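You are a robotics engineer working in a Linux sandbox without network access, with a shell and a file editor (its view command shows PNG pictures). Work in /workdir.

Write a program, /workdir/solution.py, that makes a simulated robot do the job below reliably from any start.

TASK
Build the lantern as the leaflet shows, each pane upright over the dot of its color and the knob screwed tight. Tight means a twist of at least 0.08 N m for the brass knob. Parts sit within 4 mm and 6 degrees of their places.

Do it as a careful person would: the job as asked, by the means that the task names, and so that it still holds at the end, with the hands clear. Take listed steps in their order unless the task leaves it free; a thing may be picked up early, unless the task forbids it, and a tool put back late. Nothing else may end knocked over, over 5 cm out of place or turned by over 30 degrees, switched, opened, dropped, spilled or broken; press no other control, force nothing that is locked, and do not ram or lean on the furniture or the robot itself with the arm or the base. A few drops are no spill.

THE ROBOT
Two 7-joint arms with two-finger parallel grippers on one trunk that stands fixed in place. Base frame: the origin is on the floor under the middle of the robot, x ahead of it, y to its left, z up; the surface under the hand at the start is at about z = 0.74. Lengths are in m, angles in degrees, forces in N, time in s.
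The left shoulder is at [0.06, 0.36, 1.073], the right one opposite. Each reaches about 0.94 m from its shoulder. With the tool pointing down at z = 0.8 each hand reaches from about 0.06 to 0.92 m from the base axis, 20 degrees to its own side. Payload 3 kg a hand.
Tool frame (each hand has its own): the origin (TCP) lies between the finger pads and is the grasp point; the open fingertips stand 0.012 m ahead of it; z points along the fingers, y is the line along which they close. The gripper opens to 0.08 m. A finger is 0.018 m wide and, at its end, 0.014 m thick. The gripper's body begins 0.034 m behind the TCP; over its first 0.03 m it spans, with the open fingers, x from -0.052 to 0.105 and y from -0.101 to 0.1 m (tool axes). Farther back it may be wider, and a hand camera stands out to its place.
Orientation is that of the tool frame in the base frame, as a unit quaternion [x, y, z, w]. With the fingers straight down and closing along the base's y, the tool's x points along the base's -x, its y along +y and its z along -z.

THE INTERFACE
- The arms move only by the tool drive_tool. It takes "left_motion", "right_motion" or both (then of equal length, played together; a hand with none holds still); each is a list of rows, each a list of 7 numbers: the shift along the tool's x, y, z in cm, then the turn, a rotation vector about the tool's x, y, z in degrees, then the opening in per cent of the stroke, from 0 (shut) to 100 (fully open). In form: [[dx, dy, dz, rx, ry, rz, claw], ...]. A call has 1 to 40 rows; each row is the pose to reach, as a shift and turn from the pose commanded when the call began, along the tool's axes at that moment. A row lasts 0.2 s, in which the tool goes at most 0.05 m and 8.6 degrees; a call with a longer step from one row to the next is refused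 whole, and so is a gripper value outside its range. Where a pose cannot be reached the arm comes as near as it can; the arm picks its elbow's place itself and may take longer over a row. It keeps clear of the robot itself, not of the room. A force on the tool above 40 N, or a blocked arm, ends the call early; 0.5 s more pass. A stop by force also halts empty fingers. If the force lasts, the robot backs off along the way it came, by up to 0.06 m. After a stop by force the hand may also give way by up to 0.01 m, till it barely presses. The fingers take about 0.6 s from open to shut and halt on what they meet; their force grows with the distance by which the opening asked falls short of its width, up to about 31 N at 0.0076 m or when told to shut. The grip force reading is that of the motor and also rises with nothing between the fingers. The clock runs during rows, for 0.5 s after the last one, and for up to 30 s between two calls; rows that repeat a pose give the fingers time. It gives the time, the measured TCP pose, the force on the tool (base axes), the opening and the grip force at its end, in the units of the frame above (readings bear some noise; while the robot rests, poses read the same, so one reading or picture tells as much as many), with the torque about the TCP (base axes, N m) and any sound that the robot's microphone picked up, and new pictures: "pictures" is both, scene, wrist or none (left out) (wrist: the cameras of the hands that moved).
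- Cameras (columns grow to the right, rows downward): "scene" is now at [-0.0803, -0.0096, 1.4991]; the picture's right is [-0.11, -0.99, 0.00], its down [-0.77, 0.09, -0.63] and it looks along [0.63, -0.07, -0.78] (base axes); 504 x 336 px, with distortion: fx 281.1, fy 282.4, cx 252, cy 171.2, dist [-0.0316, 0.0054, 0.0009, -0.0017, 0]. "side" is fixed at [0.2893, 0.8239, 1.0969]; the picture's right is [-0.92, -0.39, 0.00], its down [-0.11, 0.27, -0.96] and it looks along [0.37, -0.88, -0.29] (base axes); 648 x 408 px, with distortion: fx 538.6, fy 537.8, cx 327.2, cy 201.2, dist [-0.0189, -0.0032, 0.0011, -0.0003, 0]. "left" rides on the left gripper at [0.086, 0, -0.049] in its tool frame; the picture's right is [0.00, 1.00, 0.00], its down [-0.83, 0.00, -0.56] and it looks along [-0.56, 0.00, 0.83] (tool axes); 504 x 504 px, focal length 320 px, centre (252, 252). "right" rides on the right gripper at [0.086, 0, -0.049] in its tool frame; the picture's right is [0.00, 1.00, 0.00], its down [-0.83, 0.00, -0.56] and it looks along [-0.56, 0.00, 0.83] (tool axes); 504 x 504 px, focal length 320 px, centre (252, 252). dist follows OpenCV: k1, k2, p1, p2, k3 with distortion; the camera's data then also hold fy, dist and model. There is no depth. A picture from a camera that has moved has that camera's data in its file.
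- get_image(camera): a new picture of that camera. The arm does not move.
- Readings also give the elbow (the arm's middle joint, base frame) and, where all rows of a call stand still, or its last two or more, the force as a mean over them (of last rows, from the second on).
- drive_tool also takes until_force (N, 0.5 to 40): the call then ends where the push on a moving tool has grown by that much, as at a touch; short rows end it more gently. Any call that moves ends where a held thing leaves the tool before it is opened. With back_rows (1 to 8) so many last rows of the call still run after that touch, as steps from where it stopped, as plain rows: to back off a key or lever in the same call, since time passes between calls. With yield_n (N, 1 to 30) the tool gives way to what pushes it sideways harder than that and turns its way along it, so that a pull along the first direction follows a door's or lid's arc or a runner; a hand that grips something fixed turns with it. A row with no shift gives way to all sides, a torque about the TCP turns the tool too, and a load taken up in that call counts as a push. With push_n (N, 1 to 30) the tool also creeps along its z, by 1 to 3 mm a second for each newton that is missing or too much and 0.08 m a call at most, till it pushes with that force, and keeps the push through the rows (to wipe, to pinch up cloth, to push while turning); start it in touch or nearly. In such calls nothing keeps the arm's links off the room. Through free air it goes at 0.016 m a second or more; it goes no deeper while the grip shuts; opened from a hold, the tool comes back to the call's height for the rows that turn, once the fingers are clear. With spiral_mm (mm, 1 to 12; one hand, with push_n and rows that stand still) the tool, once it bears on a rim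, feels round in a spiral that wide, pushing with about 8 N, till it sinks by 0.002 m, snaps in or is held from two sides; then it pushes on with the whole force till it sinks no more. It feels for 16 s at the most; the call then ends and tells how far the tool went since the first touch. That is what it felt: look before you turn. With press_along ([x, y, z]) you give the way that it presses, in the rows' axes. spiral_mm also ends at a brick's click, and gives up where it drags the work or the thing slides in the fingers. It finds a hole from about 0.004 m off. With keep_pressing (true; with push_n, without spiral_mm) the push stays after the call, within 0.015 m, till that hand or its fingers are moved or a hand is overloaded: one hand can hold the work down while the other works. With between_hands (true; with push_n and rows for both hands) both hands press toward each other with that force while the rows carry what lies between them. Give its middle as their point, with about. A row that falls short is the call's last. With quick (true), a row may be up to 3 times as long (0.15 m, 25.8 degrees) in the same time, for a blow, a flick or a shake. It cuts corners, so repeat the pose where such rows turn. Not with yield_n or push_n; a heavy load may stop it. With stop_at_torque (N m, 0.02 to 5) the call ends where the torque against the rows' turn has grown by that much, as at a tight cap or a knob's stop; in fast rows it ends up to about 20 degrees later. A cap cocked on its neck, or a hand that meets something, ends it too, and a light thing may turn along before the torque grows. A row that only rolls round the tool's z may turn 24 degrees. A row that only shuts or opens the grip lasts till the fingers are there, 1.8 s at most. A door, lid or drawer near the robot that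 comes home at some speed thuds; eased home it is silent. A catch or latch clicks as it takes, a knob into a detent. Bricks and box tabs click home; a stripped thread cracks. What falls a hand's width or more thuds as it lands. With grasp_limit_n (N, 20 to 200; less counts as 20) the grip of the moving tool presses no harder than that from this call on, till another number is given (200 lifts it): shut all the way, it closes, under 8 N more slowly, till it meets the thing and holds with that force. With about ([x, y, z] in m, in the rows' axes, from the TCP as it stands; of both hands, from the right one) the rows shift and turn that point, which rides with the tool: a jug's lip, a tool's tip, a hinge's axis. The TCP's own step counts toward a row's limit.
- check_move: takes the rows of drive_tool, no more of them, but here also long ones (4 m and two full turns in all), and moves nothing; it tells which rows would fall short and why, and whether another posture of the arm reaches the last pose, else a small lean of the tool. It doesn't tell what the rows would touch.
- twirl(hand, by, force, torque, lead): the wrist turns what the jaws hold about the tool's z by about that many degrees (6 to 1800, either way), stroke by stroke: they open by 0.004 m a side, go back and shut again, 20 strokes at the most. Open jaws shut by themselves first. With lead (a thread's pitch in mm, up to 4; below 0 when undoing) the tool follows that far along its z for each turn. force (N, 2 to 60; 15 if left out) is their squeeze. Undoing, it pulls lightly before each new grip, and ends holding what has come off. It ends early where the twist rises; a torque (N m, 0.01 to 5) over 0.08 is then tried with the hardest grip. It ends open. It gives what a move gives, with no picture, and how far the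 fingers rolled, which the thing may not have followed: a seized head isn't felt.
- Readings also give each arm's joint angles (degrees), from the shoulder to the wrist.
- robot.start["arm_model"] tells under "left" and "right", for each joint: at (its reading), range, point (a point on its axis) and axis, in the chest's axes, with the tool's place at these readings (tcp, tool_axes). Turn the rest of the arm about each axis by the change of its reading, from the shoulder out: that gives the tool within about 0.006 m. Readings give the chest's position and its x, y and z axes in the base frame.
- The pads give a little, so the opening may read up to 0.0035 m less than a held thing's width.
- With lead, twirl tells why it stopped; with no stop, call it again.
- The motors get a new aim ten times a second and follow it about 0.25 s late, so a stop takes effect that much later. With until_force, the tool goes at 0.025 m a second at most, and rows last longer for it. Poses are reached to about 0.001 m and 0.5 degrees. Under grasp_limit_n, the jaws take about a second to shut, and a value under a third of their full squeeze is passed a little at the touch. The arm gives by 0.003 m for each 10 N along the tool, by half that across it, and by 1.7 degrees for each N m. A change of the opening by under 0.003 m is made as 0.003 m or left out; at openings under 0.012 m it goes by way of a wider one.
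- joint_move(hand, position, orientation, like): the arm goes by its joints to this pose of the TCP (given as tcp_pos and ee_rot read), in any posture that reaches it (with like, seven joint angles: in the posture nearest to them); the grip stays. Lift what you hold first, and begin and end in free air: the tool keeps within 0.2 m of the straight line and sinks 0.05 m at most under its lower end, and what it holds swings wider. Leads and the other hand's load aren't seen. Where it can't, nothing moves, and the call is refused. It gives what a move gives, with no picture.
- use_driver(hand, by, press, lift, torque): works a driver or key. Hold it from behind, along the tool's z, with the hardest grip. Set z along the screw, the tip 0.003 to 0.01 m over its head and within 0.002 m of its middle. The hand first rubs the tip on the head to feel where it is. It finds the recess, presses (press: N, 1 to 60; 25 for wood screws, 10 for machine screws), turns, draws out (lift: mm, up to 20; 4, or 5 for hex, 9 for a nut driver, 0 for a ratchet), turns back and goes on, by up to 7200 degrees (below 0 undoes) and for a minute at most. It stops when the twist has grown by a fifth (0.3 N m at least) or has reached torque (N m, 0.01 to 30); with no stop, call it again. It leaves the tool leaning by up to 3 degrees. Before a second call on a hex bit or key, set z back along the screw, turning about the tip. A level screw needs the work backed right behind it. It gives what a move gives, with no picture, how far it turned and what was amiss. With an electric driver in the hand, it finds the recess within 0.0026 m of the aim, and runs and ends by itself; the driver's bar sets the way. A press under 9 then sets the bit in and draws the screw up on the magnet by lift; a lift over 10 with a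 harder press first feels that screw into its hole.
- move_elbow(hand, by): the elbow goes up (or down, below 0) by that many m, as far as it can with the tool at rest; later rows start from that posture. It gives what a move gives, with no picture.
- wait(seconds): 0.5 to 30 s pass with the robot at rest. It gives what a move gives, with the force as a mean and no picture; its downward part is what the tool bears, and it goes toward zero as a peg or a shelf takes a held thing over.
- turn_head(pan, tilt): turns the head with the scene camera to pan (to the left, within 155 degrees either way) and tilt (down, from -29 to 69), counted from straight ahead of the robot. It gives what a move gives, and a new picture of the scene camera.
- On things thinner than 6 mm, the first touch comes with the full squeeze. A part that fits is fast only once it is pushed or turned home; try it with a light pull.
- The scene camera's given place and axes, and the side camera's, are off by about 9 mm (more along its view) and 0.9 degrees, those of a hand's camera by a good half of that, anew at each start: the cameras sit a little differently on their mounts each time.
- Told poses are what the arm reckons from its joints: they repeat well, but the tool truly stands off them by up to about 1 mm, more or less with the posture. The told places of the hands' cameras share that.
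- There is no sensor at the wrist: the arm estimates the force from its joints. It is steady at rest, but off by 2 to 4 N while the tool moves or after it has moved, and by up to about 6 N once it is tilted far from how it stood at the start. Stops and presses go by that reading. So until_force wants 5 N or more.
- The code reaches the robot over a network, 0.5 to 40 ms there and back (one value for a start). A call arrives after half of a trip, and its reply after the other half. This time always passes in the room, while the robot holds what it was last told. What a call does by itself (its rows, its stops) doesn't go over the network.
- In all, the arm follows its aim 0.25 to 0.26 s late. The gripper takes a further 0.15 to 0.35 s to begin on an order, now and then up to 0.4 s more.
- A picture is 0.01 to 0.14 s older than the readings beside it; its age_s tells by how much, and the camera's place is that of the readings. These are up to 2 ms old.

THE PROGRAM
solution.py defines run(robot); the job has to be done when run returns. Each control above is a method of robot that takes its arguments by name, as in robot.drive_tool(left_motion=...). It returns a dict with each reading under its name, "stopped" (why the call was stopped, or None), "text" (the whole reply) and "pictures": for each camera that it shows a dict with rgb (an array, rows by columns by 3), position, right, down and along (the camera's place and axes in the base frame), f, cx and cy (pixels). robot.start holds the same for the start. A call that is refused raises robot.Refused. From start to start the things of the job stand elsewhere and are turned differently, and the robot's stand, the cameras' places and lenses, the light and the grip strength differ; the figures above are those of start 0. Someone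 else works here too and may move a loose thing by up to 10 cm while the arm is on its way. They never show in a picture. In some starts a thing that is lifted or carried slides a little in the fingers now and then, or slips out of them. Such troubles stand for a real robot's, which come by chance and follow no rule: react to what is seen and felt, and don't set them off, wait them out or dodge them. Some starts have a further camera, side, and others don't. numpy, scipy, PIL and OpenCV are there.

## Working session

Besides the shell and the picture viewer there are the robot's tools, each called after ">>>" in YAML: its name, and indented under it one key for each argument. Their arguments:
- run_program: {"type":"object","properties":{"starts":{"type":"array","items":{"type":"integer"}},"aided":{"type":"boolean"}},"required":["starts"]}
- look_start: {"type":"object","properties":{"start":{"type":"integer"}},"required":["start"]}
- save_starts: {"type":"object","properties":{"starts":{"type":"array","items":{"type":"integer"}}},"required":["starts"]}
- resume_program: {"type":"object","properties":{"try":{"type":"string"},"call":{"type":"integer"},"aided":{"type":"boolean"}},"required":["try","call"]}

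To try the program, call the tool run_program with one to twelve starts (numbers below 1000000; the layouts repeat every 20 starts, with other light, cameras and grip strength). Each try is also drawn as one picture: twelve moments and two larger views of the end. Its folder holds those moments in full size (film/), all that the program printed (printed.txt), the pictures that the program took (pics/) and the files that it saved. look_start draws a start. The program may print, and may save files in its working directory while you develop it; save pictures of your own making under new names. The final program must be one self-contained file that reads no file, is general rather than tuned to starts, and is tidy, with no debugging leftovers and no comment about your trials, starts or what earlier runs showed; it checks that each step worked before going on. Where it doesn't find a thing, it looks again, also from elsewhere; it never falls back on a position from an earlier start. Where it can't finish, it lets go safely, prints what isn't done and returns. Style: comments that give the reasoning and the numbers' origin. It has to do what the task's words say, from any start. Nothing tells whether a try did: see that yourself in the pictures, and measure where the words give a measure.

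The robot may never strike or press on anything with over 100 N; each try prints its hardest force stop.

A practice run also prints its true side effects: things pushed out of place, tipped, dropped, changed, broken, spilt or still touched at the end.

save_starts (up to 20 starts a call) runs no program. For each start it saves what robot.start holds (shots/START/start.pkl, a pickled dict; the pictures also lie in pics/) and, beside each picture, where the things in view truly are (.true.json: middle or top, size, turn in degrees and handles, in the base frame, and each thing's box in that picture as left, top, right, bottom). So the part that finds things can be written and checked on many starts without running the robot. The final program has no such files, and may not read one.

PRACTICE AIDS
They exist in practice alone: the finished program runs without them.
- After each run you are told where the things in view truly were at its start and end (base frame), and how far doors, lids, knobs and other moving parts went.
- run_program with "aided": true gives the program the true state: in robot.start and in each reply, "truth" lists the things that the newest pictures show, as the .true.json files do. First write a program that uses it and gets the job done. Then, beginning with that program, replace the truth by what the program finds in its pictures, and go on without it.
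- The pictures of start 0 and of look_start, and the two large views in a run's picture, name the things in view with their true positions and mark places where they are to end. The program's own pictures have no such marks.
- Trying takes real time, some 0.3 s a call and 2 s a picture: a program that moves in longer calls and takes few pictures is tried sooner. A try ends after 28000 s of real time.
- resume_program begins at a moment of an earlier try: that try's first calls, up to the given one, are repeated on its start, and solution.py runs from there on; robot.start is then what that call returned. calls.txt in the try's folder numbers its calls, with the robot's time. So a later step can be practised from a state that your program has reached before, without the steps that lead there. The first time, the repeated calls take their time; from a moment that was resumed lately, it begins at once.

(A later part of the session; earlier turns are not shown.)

View /tmp/a.png

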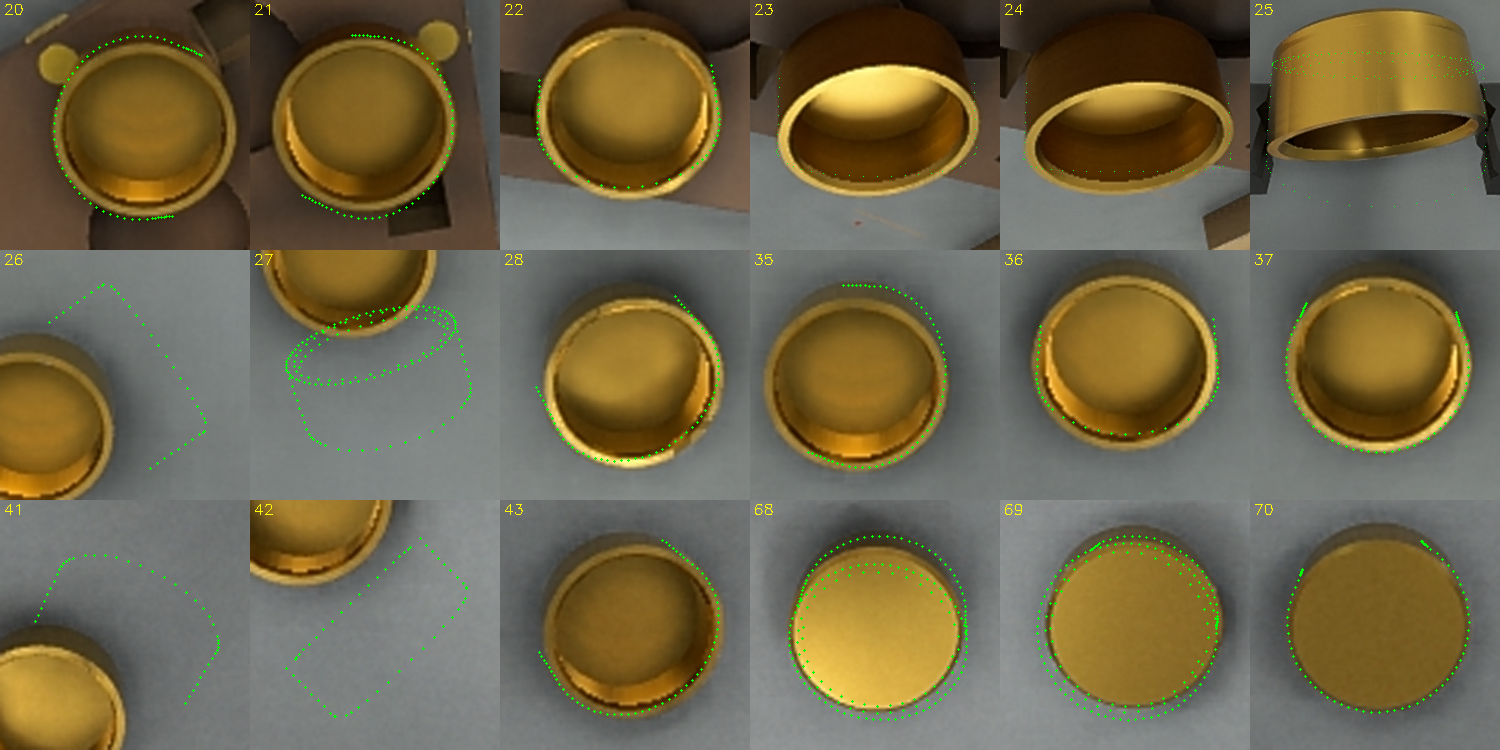

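```bash
cd /workdir/dev && wc -l *.py && cat s1_geometry.py
```

```text
   117 dbg.py
    23 e1.py
    17 e2.py
    14 e3.py
    54 e4.py
    29 e5.py
    18 e6.py
     6 ed.py
    36 exlib.py
     5 film.py
    23 ik.py
    11 l1.py
    50 l2.py
    36 lablib.py
    78 meas.py
    11 mont.py
     4 raw.py
    43 refine.py
   311 s1_geometry.py
   462 s2_vision.py
   230 s3_arm.py
   781 s4_job.py
    39 see.py
    15 showrec.py
    31 tools.py
  2444 total
import itertools

import cv2
import numpy as np
from scipy.optimize import least_squares
from scipy.spatial import ConvexHull, KDTree
from scipy.spatial.transform import Rotation

MM = 0.001
DEG = np.pi / 180
TABLE = 0.74                        # height of the table top, from the task


# ----------------------------------------------------------------------------------------------
# Poses are 4 x 4 matrices; a yaw is in degrees about the vertical.
# ----------------------------------------------------------------------------------------------

def nudge(x=0.0, y=0.0, z=0.0, rx=0.0, ry=0.0, rz=0.0):
    """The pose with this shift (m) and this rotation vector (rad)."""
    pose = np.eye(4)
    pose[:3, :3] = Rotation.from_rotvec([rx, ry, rz]).as_matrix()
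    pose[:3, 3] = x, y, z
    return pose


def upright(x=0.0, y=0.0, z=0.0, yaw=0.0):
    return nudge(x, y, z, rz=yaw * DEG)


def inverse(pose):
    return np.linalg.inv(pose)


def between(a, b):
    """The six numbers of the nudge, in a's axes, that leads from a to b."""
    step = inverse(a) @ b
    return np.r_[step[:3, 3], Rotation.from_matrix(step[:3, :3]).as_rotvec()]


def apply(pose, points):
    return np.asarray(points, float) @ pose[:3, :3].T + pose[:3, 3]


def yaw_of(pose):
    return np.arctan2(pose[1, 0], pose[0, 0]) / DEG


def tilt_of(pose):
    """The angle (degrees) between the pose's z axis and straight up."""
    return np.arccos(np.clip(pose[2, 2], -1, 1)) / DEG


def wrap(angle, period=360.0):
    return (angle + period / 2) % period - period / 2


def best_of(offers):
    """Of tuples that begin with a score, the one with the highest."""
    return max(offers, key=lambda offer: offer[0], default=(-np.inf, None))


def unit(v):
    return v / (np.linalg.norm(v, axis=-1, keepdims=True) + 1e-12)


# ----------------------------------------------------------------------------------------------
# Models of the parts. Sizes are in mm, measured from calibrated close-ups; the origin of each
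# lies in the middle of its underside.
# ----------------------------------------------------------------------------------------------

UP = np.array([0.0, 0.0, 1.0])


def square(z, hx, hy=None, x=0.0, y=0.0):
    hy = hx if hy is None else hy
    return np.array([[x + hx, y - hy, z], [x + hx, y + hy, z], [x - hx, y + hy, z], [x - hx, y - hy, z]])


def bevelled(hx, hy, height, bevel):
    """The rings of a box with all its edges bevelled."""
    def ring(z, inset):
        corners = square(z, hx - inset, hy - inset)
        return np.array([corner + unit(corners[(i + k) % 4] - corner) * bevel for i, corner in enumerate(corners) for k in (-1, 1)])

    return ring(0, bevel), ring(bevel, 0), ring(height - bevel, 0), ring(height, bevel)


def circle(z, r, x=0.0, y=0.0, n=36):
    a = np.arange(n) * 2 * np.pi / n
    return np.stack([x + r * np.cos(a), y + r * np.sin(a), np.full(n, z)], 1)


class Shape:
    """What a camera can see of a part: points along its edges, points on its skin, and the convex
    solids that hide whatever lies behind them."""

    def __init__(self, spacing):
        self.spacing = spacing
        self.edges = np.zeros((0, 14))      # point, direction, the two faces' normals, is a crease, weight
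        self.skin = np.zeros((0, 6))        # point, normal
        self.solids = []                    # planes (normal, offset) of each convex solid
        self.corners = np.zeros((0, 3))

    @property
    def middle(self):
        return (self.corners.min(0) + self.corners.max(0)) / 2

    @property
    def points(self):
        return np.vstack([self.edges[::2, :3], self.skin[:, :3], self.corners])

    def line(self, a, b, normal, other=None, crease=True, arc=False):
        """The points of a straight edge share their error, so a long edge must not outvote the
        short ones at its ends: each weighs about the same. An arc is a small piece of a ring."""
        a, b = np.asarray(a, float), np.asarray(b, float)
        if np.linalg.norm(b - a) < 2.5 and not arc:
            return
        n = max(1 if arc else 3, int(np.linalg.norm(b - a) / self.spacing))
        points = (a + (b - a) * ((np.arange(n) + 0.5) / n)[:, None]) * MM
        rest = np.r_[unit(b - a), normal, normal if other is None else other, crease, (1.0 if arc else 3.0 * n ** 0.33) / n]
        self.edges = np.vstack([self.edges, np.hstack([points, np.tile(rest, (n, 1))])])

    def mark(self, ring, normal=UP):
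        """A closed outline on a face: a hole's rim or a painted dot."""
        for a, b in zip(ring, np.roll(ring, -1, 0)):
            self.line(a, b, normal, arc=len(ring) > 4)

    def solid(self, *rings):
        points = np.vstack(rings) * MM
        self.solids.append(np.unique(ConvexHull(points).equations.round(6), axis=0))
        self.corners = np.vstack([self.corners, points])

    def patch(self, quad, normal):
        a, b, c, d = quad
        steps = [(np.arange(n) + 0.5) / n for n in
                 (max(1, int(np.linalg.norm(p - a) / (3 * self.spacing))) for p in (b, d))]
        points = [(a + (b - a) * s) * (1 - t) + (d + (c - d) * s) * t for s in steps[0] for t in steps[1]]
        self.skin = np.vstack([self.skin, np.hstack([np.array(points) * MM, np.tile(normal, (len(points), 1))])])

    def loft(self, *rings, top=True, sharp=True):
        """A convex solid through these level rings, from the bottom up. Rounded sides, and edges
        that are not sharp, show truly only where they turn away from the camera."""
        self.solid(*rings)
        n = len(rings[0])
        sides = [unit(np.cross(np.roll(lo, -1, 0) - lo, hi - lo)) for lo, hi in zip(rings, rings[1:])]
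        faces = [np.tile(-UP, (n, 1))] + sides + [np.tile(UP, (n, 1))]
        for k, ring in enumerate(rings):
            for i in range(n):
                j = (i + 1) % n
                if faces[k][i] @ faces[k + 1][i] < 0.999:
                    self.line(ring[i], ring[j], faces[k][i], faces[k + 1][i], sharp, arc=n > 8)
                if k < len(sides):
                    self.line(ring[i], rings[k + 1][i], sides[k][i - 1], sides[k][i], crease=n == 4)
                    self.patch([ring[i], ring[j], rings[k + 1][j], rings[k + 1][i]], sides[k][i])
        if top:
            self.patch(rings[-1][::n // 4], UP)
        return self


SOCKET = 46.0           # the posts' sockets, from the base's middle along each of its axes
DOT = 59.5              # the coloured dots, likewise
BASE_TOP, POST_TOP, PANE_TOP, FRAME_TOP = 24.0, 125.0, 98.0, 18.0
SIDES = np.array([[1, 0], [0, 1], [-1, 0], [0, -1]])


def base_shape():
    shape = Shape(3.0).loft(*bevelled(68, 68, BASE_TOP, 1.0), sharp=False)
    shape.mark(circle(BASE_TOP, 23.4))
    for x, y in SIDES:
        shape.mark(square(BASE_TOP, 9.1, x=SOCKET * (x - y), y=SOCKET * (x + y)))
        shape.mark(circle(BASE_TOP + 0.4, 5.5, DOT * x, DOT * y, n=16))
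    return shape


def frame_shape():
    shape = Shape(3.0)
    outer, inner = square(0, 64), square(0, 33)
    lid = FRAME_TOP * UP
    for i, out in enumerate(np.c_[SIDES, np.zeros(4)]):
        j, before = (i + 1) % 4, np.cross(out, UP)
        rail = np.array([outer[i], outer[j], inner[j], inner[i]])
        shape.solid(rail, rail + lid)
        shape.patch(rail + lid, UP)
        shape.line(outer[i], outer[i] + lid, out, before)
        for ring, normal in ((outer, out), (inner, -out)):
            shape.line(ring[i], ring[j], normal, -UP)
            shape.line(ring[i] + lid, ring[j] + lid, normal, UP)
    return shape


def post_shape():
    """Chamfered at both ends; grooves 4 wide and 5 deep run down its +x and +y faces."""
    shape = Shape(2.0).loft(square(0, 7), square(3, 9), square(122, 9), square(POST_TOP, 7))
    for out, across in ((np.eye(3)[0], np.eye(3)[1]), (np.eye(3)[1], np.eye(3)[0])):
        floor = 4 * out + POST_TOP * UP
        shape.line(floor - 2 * across, floor + 2 * across, UP)
        for lip in (2 * across, -2 * across):
            shape.line(9 * out + lip + 3 * UP, 9 * out + lip + 122 * UP, out)
            shape.line(floor + lip, floor + lip + 3 * out, UP)
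    return shape


def pane_shape():
    """It spans its x axis. The two lower corners are clipped, and a printed bar marks the top."""
    shape = Shape(1.5).loft(square(0, 38.5, 1.5), square(4, 41, 1.5), square(PANE_TOP, 41, 1.5))
    for face in (1, -1):
        shape.mark(square(1.6 * face, 35, 3, y=92.2)[:, [0, 2, 1]], [0, face, 0])
    return shape


def roof_shape():
    """A chamfered spigot that drops into the frame, the pyramid, the chimney and the stud."""
    shape = Shape(2.5).loft(square(8, 50), square(10, 50), square(33, 18), top=False)
    shape.loft(square(33, 15), square(52.5, 15))
    shape.solid(square(0, 30), square(8, 32.5))
    return shape.loft(circle(52.5, 2.9, n=16), circle(61, 2.9, n=16), circle(62, 2.1, n=16), top=False, sharp=False)


def cup_shape():
    """The rim is chamfered inside. Only what lies under that chamfer hides anything."""
    shape = Shape(2.0).loft(circle(0, 21.6), circle(1.4, 23), circle(19, 23), sharp=False)
    shape.edges = shape.edges[shape.edges[:, 2] < 18.5 * MM]
    shape.mark(circle(20, 23.1))
    shape.mark(circle(20, 21))
    throat = circle(18, 20)
    for a, b in zip(throat, np.roll(throat, -1, 0)):
        shape.line(a, b, -unit((a + b) * [1, 1, 0]), arc=True)
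    shape.solids = []
    shape.solid(circle(0, 21.6), circle(1.4, 23), circle(17.5, 23))
    return shape


def light_shape():
    shape = Shape(2.0).loft(circle(0, 17.5), circle(1.5, 19), circle(26.2, 19), circle(27.2, 18), sharp=False)
    shape.solid(circle(27.2, 2, n=8), circle(34, 4.5, n=8), circle(46, 1, n=8))
    return shape


def knob_shape():
    """A neck, a fluted head and a smooth dome."""
    shape = Shape(2.0).loft(circle(0, 9.8), circle(12, 6.6), top=False, sharp=False)
    shape.loft(circle(12, 10.1), circle(15.1, 13.2), circle(25.1, 13.2), circle(28, 10.8), circle(30, 7.5), circle(31.3, 3.8), sharp=False)
    shape.edges[np.abs(shape.edges[:, 2] - 25.1 * MM) < 0.01 * MM, 12] = 1
    return shape


def block_shape(hx, hy, height):
    return Shape(3.0).loft(*bevelled(hx, hy, height, 1.0), sharp=False)


def leaflet_shape():
    """A board of 420 x 300 that leans back by 30 degrees; its origin lies under its front edge."""
    foot, head = square(3, 2, 210, x=1), square(264, 2, 210, x=152)
    shape, normal = Shape(6.0), np.array([-np.cos(30 * DEG), 0, 0.5])
    face = np.array([foot[2], foot[3], head[3], head[2]])
    shape.solid(foot, head, square(0, 2, 210, x=193))
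    shape.mark(face, normal)
    shape.patch(face, normal)
    return shape


def table_shape():
    """Only its near edge, which runs along its y axis."""
    shape = Shape(10.0)
    shape.line([0, -550, 0], [0, 550, 0], UP)
    return shape


def finger_shape(width):
    """Both fingers in the tool's axes, a millimetre too large, so that their outline is never
    taken for an edge of a part."""
    shape, gap = Shape(3.0), width / MM / 2 + 0.3
    for side in (1, -1):
        shape.solid(square(13, 10, 7.6, y=side * (gap + 7.6)), square(-45, 13, 17, y=side * (gap + 17)))
    return shape


class Thing:
    def __init__(self, name, shape, colours=(), pose=None):
        self.name, self.shape, self.colours = name, shape, colours
        self.pose = upright(z=TABLE) if pose is None else pose

    @property
    def at(self):
        return self.pose[:3, 3]

    @property
    def middle(self):
        """Its pose, with the origin moved to its middle."""
        return self.pose @ nudge(*self.shape.middle)

    @property
    def corners(self):
        return apply(self.pose, self.shape.corners)

    @property
    def top(self):
        return self.corners[:, 2].max()

    @property
    def level(self):
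        """A level pose under its middle: the axes in which it slides and turns on the table."""
        return upright(*self.middle[:2, 3], TABLE)

    def contains(self, point):
        local = apply(inverse(self.pose), point)
        return any((planes[:, :3] @ local + planes[:, 3] < 0).all() for planes in self.shape.solids)


def points_of(things):
    return np.vstack([apply(thing.pose, thing.shape.points) for thing in things])
```

```bash
cd /workdir/dev && cat s2_vision.py
```

```text
# ----------------------------------------------------------------------------------------------
# Seeing: a model is laid over a picture and moved till its edges lie on the picture's edges.
# ----------------------------------------------------------------------------------------------

# Each colour is a line in the plane (log red/green, log green/blue), counted from the table's own
# colour, which cancels the light and the white balance: its two ends and its width, as measured on
# the parts from shade to highlight. A pane's line runs from its pale glass to its printed picture.
COLOURS = {
    "table": (0.0, 0.0, 0.005, 0.01, 0.03),
    "dark wood": (0.24, 0.18, 0.32, 0.31, 0.04), "light wood": (0.20, 0.32, 0.30, 0.48, 0.035),
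    "copper": (0.38, 0.33, 0.58, 0.55, 0.05), "brass": (0.19, 0.55, 0.33, 1.30, 0.07),
    "white": (0.045, 0.08, 0.07, 0.125, 0.028), "paper": (0.045, 0.06, 0.06, 0.10, 0.025),
    "red": (0.30, 0.08, 0.95, 0.07, 0.06), "yellow": (0.11, 0.33, 0.21, 1.12, 0.045),
    "green": (-0.08, 0.18, -0.54, 0.51, 0.05), "blue": (-0.03, -0.10, -0.34, -0.48, 0.04)}
PANE_COLOURS = ("red", "yellow", "green", "blue")


def sample(image, uv):
    """The image's values at the pixel places uv (any shape, the last axis column and row)."""
    flat = np.asarray(uv, np.float32).reshape(-1, 2)
    rows = np.pad(flat, ((0, 1024 - len(flat) % 1024), (0, 0))).reshape(-1, 1024, 2)
    values = cv2.remap(image, rows, None, cv2.INTER_LINEAR).reshape(-1, *image.shape[2:])
    return values[:len(flat)].reshape(*uv.shape[:-1], *image.shape[2:])


class Camera:
    """What is learnt about a hand's camera. All its views share it, so a later calibration also
    improves the pictures taken before it."""

    def __init__(self):
        self.mount = np.eye(4)      # the correction of the told pose
        self.grey = None            # the table's place in the colour plane


class View:
    """A picture of a hand's camera, taken with the tool at `tool` and its fingers `width` apart."""

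    def __init__(self, picture, camera, tool, width):
        self.told = np.eye(4)
        axes = np.stack([picture["right"], picture["down"], picture["along"]], 1)
        self.told[:3, :3] = Rotation.from_matrix(axes).as_matrix()
        self.told[:3, 3] = picture["position"]
        self.camera = camera
        self.f, self.centre = picture["f"], np.array([picture["cx"], picture["cy"]]) - 0.5
        self.rgb = np.asarray(picture["rgb"], np.float32)
        self.size = np.array(self.rgb.shape[1::-1])
        self.fingers = Thing("fingers", finger_shape(width), pose=tool)
        self.cache = {}

    @property
    def pose(self):
        return self.told @ self.camera.mount

    def project(self, points):
        local = (points - self.pose[:3, 3]) @ self.pose[:3, :3]
        return local[..., :2] / np.maximum(local[..., 2:], 1e-3) * self.f + self.centre

    def inside(self, uv, margin=4):
        return ((uv > margin) & (uv < self.size - 1 - margin)).all(-1)

    def sees(self, points, things):
        """Which points lie in the picture with no thing and no finger in front of them."""
        seen = self.inside(self.project(points))
        for thing in [self.fingers, *things]:
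            index = np.flatnonzero(seen)
            back = inverse(thing.pose)
            start, eye = apply(back, points[index]), apply(back, self.pose[:3, 3])
            for planes in thing.shape.solids:
                # Clip each line of sight to the solid, shrunk so that it does not hide its own skin.
                near = start @ planes[:, :3].T + planes[:, 3] + 0.15 * MM
                far = eye @ planes[:, :3].T + planes[:, 3] + 0.15 * MM
                cut = near / np.where(near == far, 1e-12, near - far)
                enter = np.where(near > 0, np.where(far > 0, 2.0, cut), 0.0).max(1)
                leave = np.where((near <= 0) & (far > 0), cut, 1.0).min(1)
                seen[index[enter < leave]] = False
        return seen

    def edges_of(self, things, scene):
        """The points, directions and weights of the things' edges that this camera can see."""
        points, directions, weights = [], [], []
        for thing in things:
            edges = thing.shape.edges
            sight = unit(apply(inverse(thing.pose), self.pose[:3, 3]) - edges[:, :3])
            first, second = (sight * edges[:, 6:9]).sum(1) > 0.03, (sight * edges[:, 9:12]).sum(1) > 0.03
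            edges = edges[np.where(edges[:, 12] > 0, first | second, first != second)]
            points.append(apply(thing.pose, edges[:, :3]))
            directions.append(edges[:, 3:6] @ thing.pose[:3, :3].T)
            weights.append(edges[:, 13])
        points, directions, weights = np.vstack(points), np.vstack(directions), np.concatenate(weights)
        seen = self.sees(points, {*things, *scene})
        return points[seen], directions[seen], weights[seen]

    def skin_of(self, thing, scene):
        """The pixels of the thing's skin that this camera can see."""
        skin = thing.shape.skin
        sight = unit(apply(inverse(thing.pose), self.pose[:3, 3]) - skin[:, :3])
        points = apply(thing.pose, skin[(sight * skin[:, 3:]).sum(1) > 0.15, :3])
        return self.project(points[self.sees(points, {thing, *scene})])

    def across(self, points, directions):
        """The edge points' pixels, and the unit vectors across the edges there."""
        uv = self.project(points)
        along = unit(self.project(points + directions * MM) - uv)
        return uv, np.stack([-along[..., 1], along[..., 0]], -1)

    def slopes(self):
        """The colour gradients in units of this picture's own grain. The square root evens out
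        the contrast between dark and bright parts."""
        if "slopes" not in self.cache:
            image = cv2.GaussianBlur(np.sqrt(self.rgb + 10), (0, 0), 0.5)
            gx, gy = cv2.Scharr(image, -1, 1, 0), cv2.Scharr(image, -1, 0, 1)
            grain = max(np.median(np.linalg.norm(gx, axis=2)), 1.5)
            self.cache["slopes"] = gx / grain, gy / grain
        return self.cache["slopes"]

    def nearest_edges(self, uv, normals, reach):
        """For each point, how far across (pixels) the best edge within reach lies, and its strength
        between 0 and 1."""
        steps = np.arange(-reach - 1, reach + 1.01, 0.5)
        line = uv[:, None] + steps[:, None] * normals[:, None]
        along = np.stack([normals[:, 1], -normals[:, 0]], 1)[:, None]
        gx, gy = (sum(sample(g, line + k * along) for k in (-1, 0, 1)) / 3 for g in self.slopes())
        slope = np.linalg.norm(gx * normals[:, None, :1] + gy * normals[:, None, 1:], axis=2)
        before, here, after = slope[:, :-4], slope[:, 2:-2], slope[:, 4:]
        peak = (here >= slope[:, 1:-3]) & (here > slope[:, 3:-1])
        strength = peak * here ** 2 / (here ** 2 + 4.0 ** 2)
        best = np.argmax(strength * here ** 0.25 * np.exp(-0.5 * (steps[2:-2] / reach) ** 2), 1)
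        before, here, after, strength = (a[np.arange(len(uv)), best] for a in (before, here, after, strength))
        shift = 0.5 * (before - after) / np.minimum(before - 2 * here + after, -1e-6)
        return steps[2:-2][best] + np.clip(shift, -0.6, 0.6), strength

    def edge_field(self, blur):
        """Per pixel, the edge direction as a double-angle vector whose length saturates at 1."""
        if blur not in self.cache:
            gx, gy = self.slopes()
            xx, yy, xy = (gx * gx).sum(2), (gy * gy).sum(2), (gx * gy).sum(2)
            field = np.dstack([xx - yy, 2 * xy]) / (xx + yy + 5.0 ** 2)[..., None]
            self.cache[blur] = cv2.GaussianBlur(field, (0, 0), blur)
        return self.cache[blur]

    def tints(self):
        """Each pixel's place in the colour plane."""
        if "tints" not in self.cache:
            self.cache["tints"] = -np.diff(np.log(cv2.GaussianBlur(self.rgb, (0, 0), 0.8) + 8), axis=2)
        return self.cache["tints"]

    def learn_grey(self):
        """In a wide view, the table is the coolest large surface."""
        uv = self.project(np.mgrid[0.25:0.8:0.008, -0.6:0.6:0.008, TABLE:TABLE:1j].reshape(3, -1).T)
        below = sample(cv2.GaussianBlur(self.tints(), (0, 0), 2), uv[self.inside(uv)])
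        warmth = below.sum(1)
        self.camera.grey = np.median(below[warmth < np.percentile(warmth, 25) + 0.03], 0)

    def likeness(self, colours, uv):
        """How well the pixels uv match the best of these colours, from 0 to 1."""
        tints, best = sample(self.tints(), uv) - self.camera.grey, 0.0
        for colour in colours:
            *ends, width = COLOURS[colour]
            offset, span = tints - ends[:2], np.subtract(ends[2:], ends[:2])
            offset = offset - np.clip(offset @ span / (span @ span), 0, 1)[..., None] * span
            best = np.maximum(best, np.exp(-0.5 * (offset ** 2).sum(-1) / width ** 2))
        return best

    def evidence(self, colours, scene, table):
        """For each pixel, the depth of the known thing that it should show, and how far it speaks
        for (0.7) or against (-0.9) a stray thing of these colours in front of that."""
        uv, eye = np.indices(self.size, float).T, self.pose[:3, 3]
        rays = np.dstack([(uv - self.centre) / self.f, np.ones(uv.shape[:2])]) @ self.pose[:3, :3].T
        depth = (TABLE - eye[2]) / np.minimum(rays[..., 2], -0.05)
        on_table = apply(inverse(table.pose), eye + rays * depth[..., None])[..., 0] > 0
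        usual = np.where(on_table, self.likeness(["table"], uv), self.likeness(["light wood", "dark wood"], uv))
        for thing in [self.fingers, *scene]:
            outline = self.project(thing.corners)
            box = ((uv >= outline.min(0)) & (uv <= outline.max(0))).all(-1)
            first = depth[box]
            for planes in thing.shape.solids:
                rate = rays[box] @ (thing.pose[:3, :3] @ planes[:, :3].T)
                cut = -(planes[:, :3] @ apply(inverse(thing.pose), eye) + planes[:, 3]) / np.where(rate == 0, 1e-12, rate)
                enter, leave = np.where(rate < 0, cut, 0).max(1), np.where(rate < 0, np.inf, cut).min(1)
                first = np.where(enter < leave, np.minimum(first, enter), first)
            # The leaflet has pictures of all parts, so any colour is usual there.
            hit = self.likeness(thing.colours, uv[box]) if thing.name != "leaflet" else 1.0
            usual[box], depth[box] = np.where(first < depth[box], hit, usual[box]), first
        return np.dstack([depth, self.likeness(colours, uv) - 0.6 * usual - 0.3]).astype(np.float32)


def move_together(things, change):
    for thing in things:
        thing.pose = change @ thing.pose


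def fit(things, views, scene, spread, reaches=(3, 2, 1.5), about=None):
    """Move the things as one body till their edges lie on those in the views (Gauss-Newton with
    robust weights). spread is how far each of the six freedoms of the pose `about` (else the first
    thing's) may be off; 0 holds it. Gives the share of the visible edges found within a pixel."""
    body = origin = things[0].pose if about is None else about
    spread = np.asarray(spread, float)
    found = 0.0
    for reach in reaches:
        matches = []
        for view in views:
            points, directions, weights = view.edges_of(things, scene)
            if len(points) >= 5:
                uv, normals = view.across(points, directions)
                offset, strength = view.nearest_edges(uv, normals, reach)
                matches.append((view, apply(inverse(body), points), normals, uv + offset[:, None] * normals, strength, weights))
        if not matches:
            return 0.0
        strength, weights = (np.concatenate([match[k] for match in matches]) for k in (4, 5))
        for _ in range(4):
            rows, misses = [], []
            for view, local, normals, target, _, _ in matches:
                to_camera = inverse(view.pose) @ body
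                seen = apply(to_camera, local)
                misses.append(((target - view.project(apply(body, local))) * normals).sum(1))
                slope = np.c_[normals, -(normals * seen[:, :2]).sum(1) / seen[:, 2]] * view.f / seen[:, 2:]
                slope = slope @ to_camera[:3, :3]
                rows.append(np.hstack([slope, np.cross(local, slope)]))
            rows, miss = np.vstack(rows) * spread, np.concatenate(misses)
            weight = weights * strength / (1 + (miss / (0.3 * reach)) ** 2) ** 2
            gone = between(origin, body) / np.where(spread > 0, spread, np.inf)
            step = np.linalg.solve(rows.T * weight @ rows + np.eye(6), rows.T @ (weight * miss) - gone)
            moved = body @ nudge(*step * spread)
            move_together(things, moved @ inverse(body))
            body = moved
        found = float(np.average((np.abs(miss) < 1.0) & (strength > 0.3), weights=weights))
    return found


def search(things, views, scene, changes, blur, about=None):
    """Try all these changes (rows of six, in the axes of `about`) and keep the one under which the
    things' edges meet the most edges in the views. Gives that score."""
    origin = things[0].pose if about is None else about
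    changes = np.asarray(changes, float)
    turns = origin[:3, :3] @ Rotation.from_rotvec(changes[:, 3:]).as_matrix()
    places = apply(origin, changes[:, :3])
    total, count = np.zeros(len(changes)), 0
    for view in views:
        points, directions, weights = view.edges_of(things, scene)
        if len(points) < 10:
            continue
        keep = np.searchsorted(np.cumsum(weights), (np.arange(160) + 0.5) / 160 * weights.sum())
        local, heading = apply(inverse(origin), points[keep]), directions[keep] @ origin[:3, :3]
        uv, normals = view.across(local @ turns.transpose(0, 2, 1) + places[:, None], heading @ turns.transpose(0, 2, 1))
        field = sample(view.edge_field(blur), uv)
        nx, ny = normals[..., 0], normals[..., 1]
        total += (field[..., 0] * (nx * nx - ny * ny) + field[..., 1] * 2 * nx * ny).mean(1) * weights.sum()
        count += weights.sum()
    if not count:
        return 0.0
    move_together(things, origin @ nudge(*changes[np.argmax(total)]) @ inverse(origin))
    return total.max() / count


def grid(**ranges):
    """All changes with each named freedom (x, y, z, rx, ry, rz) within (half range, step)."""
    axes = [np.arange(-round(ranges[k][0] / ranges[k][1]), round(ranges[k][0] / ranges[k][1]) + 1) * ranges[k][1]
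            if k in ranges else [0.0] for k in ("x", "y", "z", "rx", "ry", "rz")]
    return np.array(list(itertools.product(*axes)))


def colour_share(things, views, scene, colours=None):
    """The share of the things' visible skin that has their colour (or these colours)."""
    matches = [view.likeness(colours or thing.colours, view.skin_of(thing, scene)) > 0.25
               for view in views for thing in things]
    matches = np.concatenate(matches)
    return float(matches.mean()) if len(matches) >= 3 else 0.0


ON_TABLE = np.array([5 * MM, 5 * MM, 0, 0, 0, 5 * DEG])

# A plan of all the table that the arms reach, and a good way beyond.
CELL = 4 * MM
PLAN = np.moveaxis(np.indices((240, 400)), 0, -1) * CELL + [0.10, -0.80]


def colour_plan(views, colours, height):
    """How well each cell of the plan, taken at this height over the table, shows these colours."""
    size = PLAN.shape[:2]
    points = np.dstack([PLAN, np.full(size, TABLE + height)])
    total, views_here = np.zeros(size), np.full(size, 0.3)
    for view in views:
        seen = view.sees(points.reshape(-1, 3), []).reshape(size)
        total[seen] += view.likeness(colours, view.project(points[seen]))
        views_here += seen
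    return (total / views_here).astype(np.float32)


def footprints(things):
    """The plan with 1 wherever one of these things stands."""
    plan = np.zeros(PLAN.shape[:2], np.float32)
    for thing in things:
        outline = np.round((thing.corners[:, :2] - PLAN[0, 0]) / CELL).astype(np.int32)
        cv2.fillConvexPoly(plan, cv2.convexHull(outline[:, ::-1].copy()), 1)
    return plan


def mean_under(plan, points, yaw):
    """For each cell, the plan's mean under these points, set down there and turned by yaw."""
    index = np.round(apply(upright(yaw=yaw), points)[:, :2] / CELL).astype(int)
    half = np.abs(index).max()
    kernel = np.zeros((2 * half + 1,) * 2, np.float32)
    np.add.at(kernel, tuple((index + half).T), 1 / len(points))
    return cv2.filter2D(plan, -1, kernel, borderType=cv2.BORDER_CONSTANT)


def likely_places(things, views, scene, yaws, count=6):
    """Poses for things[0].level at which the things' bodies fill up with their colours, and the
    table round them does not. Each layer of 20 mm is looked up at its own height."""
    skin = apply(inverse(things[0].level), np.vstack([apply(t.pose, t.shape.skin[:, :3]) for t in things]))
    layers = (skin[:, 2] // 0.02).clip(0)
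    colours = {colour for thing in things for colour in thing.colours}
    plans = {layer: colour_plan(views, colours, skin[layers == layer, 2].mean()) for layer in np.unique(layers)}
    around = np.mgrid[-0.2:0.2:CELL, -0.2:0.2:CELL, 0:1].reshape(3, -1).T
    walls = ConvexHull(skin[:, :2]).equations
    ring = around[np.abs((around[:, :2] @ walls[:, :2].T + walls[:, 2]).max(1) - 15 * MM) < 6 * MM]
    scores = np.array([sum(mean_under(plan, skin[layers == layer], yaw) * np.mean(layers == layer) for layer, plan in plans.items())
                       - mean_under(plans[min(plans)], ring, yaw) for yaw in yaws])
    scores *= 1 - footprints(scene)     # no two things stand in the same spot
    best = scores.max()
    for _ in range(count):
        k, i, j = np.unravel_index(np.argmax(scores), scores.shape)
        if scores[k, i, j] < max(0.1, 0.4 * best):
            return
        yield upright(*PLAN[i, j], TABLE, yaws[k])
        scores[max(0, k - 1):k + 2, max(0, i - 4):i + 5, max(0, j - 4):j + 5] = 0


def locate(things, views, scene, yaws, height=0.0):
    """Look for the things, as one body, anywhere on the table and turned by any of these yaws, and
    leave them at the best place. height is how far the cameras may be off along their view. Gives
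    the quality: the share of edges found times the share of skin of the right colour."""
    others = [thing for thing in scene if thing not in things]
    origin, start = things[0].level, [thing.pose for thing in things]
    turn = (10 * DEG, 2.5 * DEG) if len(yaws) > 1 else (0, 1)
    best, best_poses = 0.0, start
    for place in list(likely_places(things, views, others, yaws)):
        for thing, pose in zip(things, start):
            thing.pose = place @ inverse(origin) @ pose
        search(things, views, others, grid(x=(15 * MM, 3 * MM), y=(15 * MM, 3 * MM), rz=turn), 1.8, things[0].level)
        spread = ON_TABLE * [1, 1, 0, 0, 0, len(yaws) > 1] + [0, 0, height, 0, 0, 0]
        quality = fit(things, views, others, spread, (4, 3, 2, 1.5), things[0].level)
        quality *= colour_share(things, views, [*others, *things])
        if quality > best:
            best, best_poses = quality, [thing.pose for thing in things]
    for thing, pose in zip(things, best_poses):
        thing.pose = pose
    return best


def locate_leaflet(leaflet, views, scene, behind):
    """The wall may have the paper's colour too, so look for the board's foot, at an x over `behind`:
    a strip of paper 420 mm long, with bare table before it and beyond both its ends."""
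    paper, yaws = colour_plan(views, leaflet.colours, 5 * MM), range(-30, 31, 3)
    strip = np.mgrid[0.004:0.03:CELL, -0.208:0.209:CELL, 0:1].reshape(3, -1).T
    end = strip[np.abs(strip[:, 1]) < 15 * MM]
    ends = np.vstack([end + [0, 0.235, 0], end - [0, 0.235, 0]])
    scores = np.array([mean_under(paper, strip, yaw) - mean_under(paper, strip * [-1, 1, 1], yaw)
                       - mean_under(paper, ends, yaw) for yaw in yaws])
    k, i, j = np.unravel_index(np.argmax(scores * (PLAN[..., 0] > behind)), scores.shape)
    leaflet.pose = upright(*PLAN[i, j], TABLE, yaws[k])
    search([leaflet], views, scene, grid(x=(6 * MM, 3 * MM), y=(36 * MM, 3 * MM), rz=(3 * DEG, 1 * DEG)), 1.8)
    return fit([leaflet], views, scene, ON_TABLE, (4, 3, 2))


def locate_table(table, views, before):
    """The table's near edge, at an x under `before`: its colour lies beyond that line, not short of it."""
    top, yaws = colour_plan(views, ["table"], 0), range(-12, 13, 2)
    strip = np.mgrid[0.004:0.04:CELL, -0.4:0.4:CELL, 0:1].reshape(3, -1).T
    middle = PLAN.shape[1] // 2
    scores = np.array([(mean_under(top, strip, yaw) - mean_under(top, strip * [-1, 1, 1], yaw))[:, middle] for yaw in yaws])
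    k, i = np.unravel_index(np.argmax(scores * (PLAN[:, middle, 0] < before)), scores.shape)
    table.pose = upright(*PLAN[i, middle], TABLE, yaws[k])
    return fit([table], views, [], [3 * MM, 0, 0, 0, 0, DEG], (4, 2))


ASKEW = np.repeat([3 * MM, 4 * DEG], 3)
CUBE = Rotation.create_group("O")


def locate_fallen(part, views, scene, table, around, radius, guesses=()):
    """Look for a part that may lie in any attitude, within `radius` of a point, and leave it at
    the best pose. Thousands of poses climb at random toward where the pictures show stray pixels
    of its colour; the best of them, and the guesses, are then fitted to the edges. Gives the quality."""
    random = np.random.default_rng(0)
    others = [thing for thing in scene if thing is not part]
    maps = [view.evidence(part.colours, others, table) for view in views]
    corners = part.shape.corners - part.shape.middle
    body = random.permutation(np.vstack([part.shape.skin[:, :3], part.shape.edges[::8, :3]]))[:80] - part.shape.middle

    def support(points):
        total = -1.0 * (points[..., 2] < TABLE - 2 * MM)
        for view, known in zip(views, maps):
            depth, speaks = np.moveaxis(sample(known, view.project(points)), -1, 0)
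            total += speaks * (apply(inverse(view.pose), points)[..., 2] < depth + 3 * MM) / len(views)
        return total

    def score(turns, places):
        return support(0.94 * body @ turns.as_matrix().transpose(0, 2, 1) + places[:, None]).mean(1)

    # Start with some point of the body on a promising spot; half of the poses lie flat on the table.
    count = 3000
    spots = around + random.uniform(-radius, radius, (200000, 3))
    spots[:, 2] = TABLE + np.abs(spots[:, 2] - TABLE) * random.uniform(0, 1, len(spots)) ** (radius > 0.1)
    spots = spots[np.argsort(-support(spots) + random.uniform(0, 0.2, len(spots)))[:count]]
    flat = Rotation.from_rotvec(random.uniform(0, 2 * np.pi, (count // 2, 1)) * UP) * CUBE[random.integers(24, size=count // 2)]
    turns = Rotation.concatenate([flat, Rotation.from_quat(random.normal(size=(count // 2, 4)))])
    places = spots - turns.apply(random.choice(body, count))
    places[:count // 2, 2] = TABLE - (corners @ flat.as_matrix()[:, 2].T).min(0)
    best, size = score(turns, places), np.linalg.norm(corners, axis=1).max()
    for stride in np.geomspace(0.3, 0.02, 70):
        steps = random.normal(size=(len(best), 6)) * stride * random.integers(2, size=(len(best), 6))
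        new_turns, new_places = Rotation.from_rotvec(steps[:, 3:]) * turns, places + steps[:, :3] * size
        tried = score(new_turns, new_places)
        better = (tried > best)[:, None]
        best = np.maximum(best, tried)
        keep = np.argsort(-best)[:int(0.965 * len(best))]
        turns = Rotation.from_quat(np.where(better, new_turns.as_quat(), turns.as_quat())[keep])
        places, best = np.where(better, new_places, places)[keep], best[keep]

    def rate(pose):
        part.pose = pose
        edges = fit([part], views, others, ASKEW, (4, 3, 2, 1.5), part.middle)
        speaks = support(apply(part.middle, 0.94 * body)).mean()
        sunk = any(other.contains(part.middle[:3, 3]) for other in others)
        return edges * np.clip(0.6 + speaks, 0, 1) * (not sunk), part.pose

    # An outline is much the same end for end, so try the winner turned over in all likely ways too.
    poses = [nudge(*place, *turn) @ nudge(*-part.shape.middle) for place, turn in zip(places[:60:5], turns[:60:5].as_rotvec())]
    quality, part.pose = best_of(map(rate, [*guesses, *poses]))
    turns = Rotation.from_matrix(part.pose[:3, :3]) * CUBE
    scores = score(turns, np.tile(part.middle[:3, 3], (24, 1)))
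    poses = [nudge(*part.middle[:3, 3], *turn) @ nudge(*-part.shape.middle) for turn in turns[scores > scores.max() - 0.25].as_rotvec()]
    quality, part.pose = best_of([(quality + 0.005, part.pose), *map(rate, poses)])
    return quality


def calibrate(base, views, scene):
    """Find how this hand's camera truly sits, from views of the base: only the right mount makes
    the base stand level on the table, at one and the same place, in all of them. Gives the
    largest disagreement that is left (m)."""
    top, sightings = nudge(z=BASE_TOP * MM), []
    for view in views:
        copy = Thing(base.name, base.shape, base.colours, base.pose)
        search([copy], [view], scene, grid(x=(0.024, 0.003), y=(0.024, 0.003), z=(0.018, 0.006)), 2.5)
        if fit([copy], [view], scene, np.repeat([0.01, 1.5 * DEG], 3), (5, 3, 2, 1.5), copy.pose @ top) < 0.6:
            return np.inf
        sightings.append(inverse(view.pose) @ copy.pose @ top)

    def misfit(x):
        stands = upright(x[0], x[1], TABLE, x[2]) @ top
        # The arm is off by about 0.7 mm; a picture tells a tilt to 0.35 and a turn to 0.12 degrees.
        rows = [between(stands, view.told @ nudge(*x[3:]) @ seen) / np.r_[[0.7 * MM] * 3, np.array([0.35, 0.35, 0.12]) * DEG]
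                for view, seen in zip(views, sightings)]
        return np.concatenate(rows + [x[3:] / np.repeat([8 * MM, 0.6 * DEG], 3)])

    x = least_squares(misfit, [*base.at[:2], yaw_of(base.pose), 0, 0, 0, 0, 0, 0], x_scale="jac").x
    left = np.abs(misfit(x)[:-6].reshape(-1, 6)[:, :3]).max() * 0.7 * MM
    views[0].camera.mount, base.pose = nudge(*x[3:]), upright(x[0], x[1], TABLE, x[2])
    return left
```

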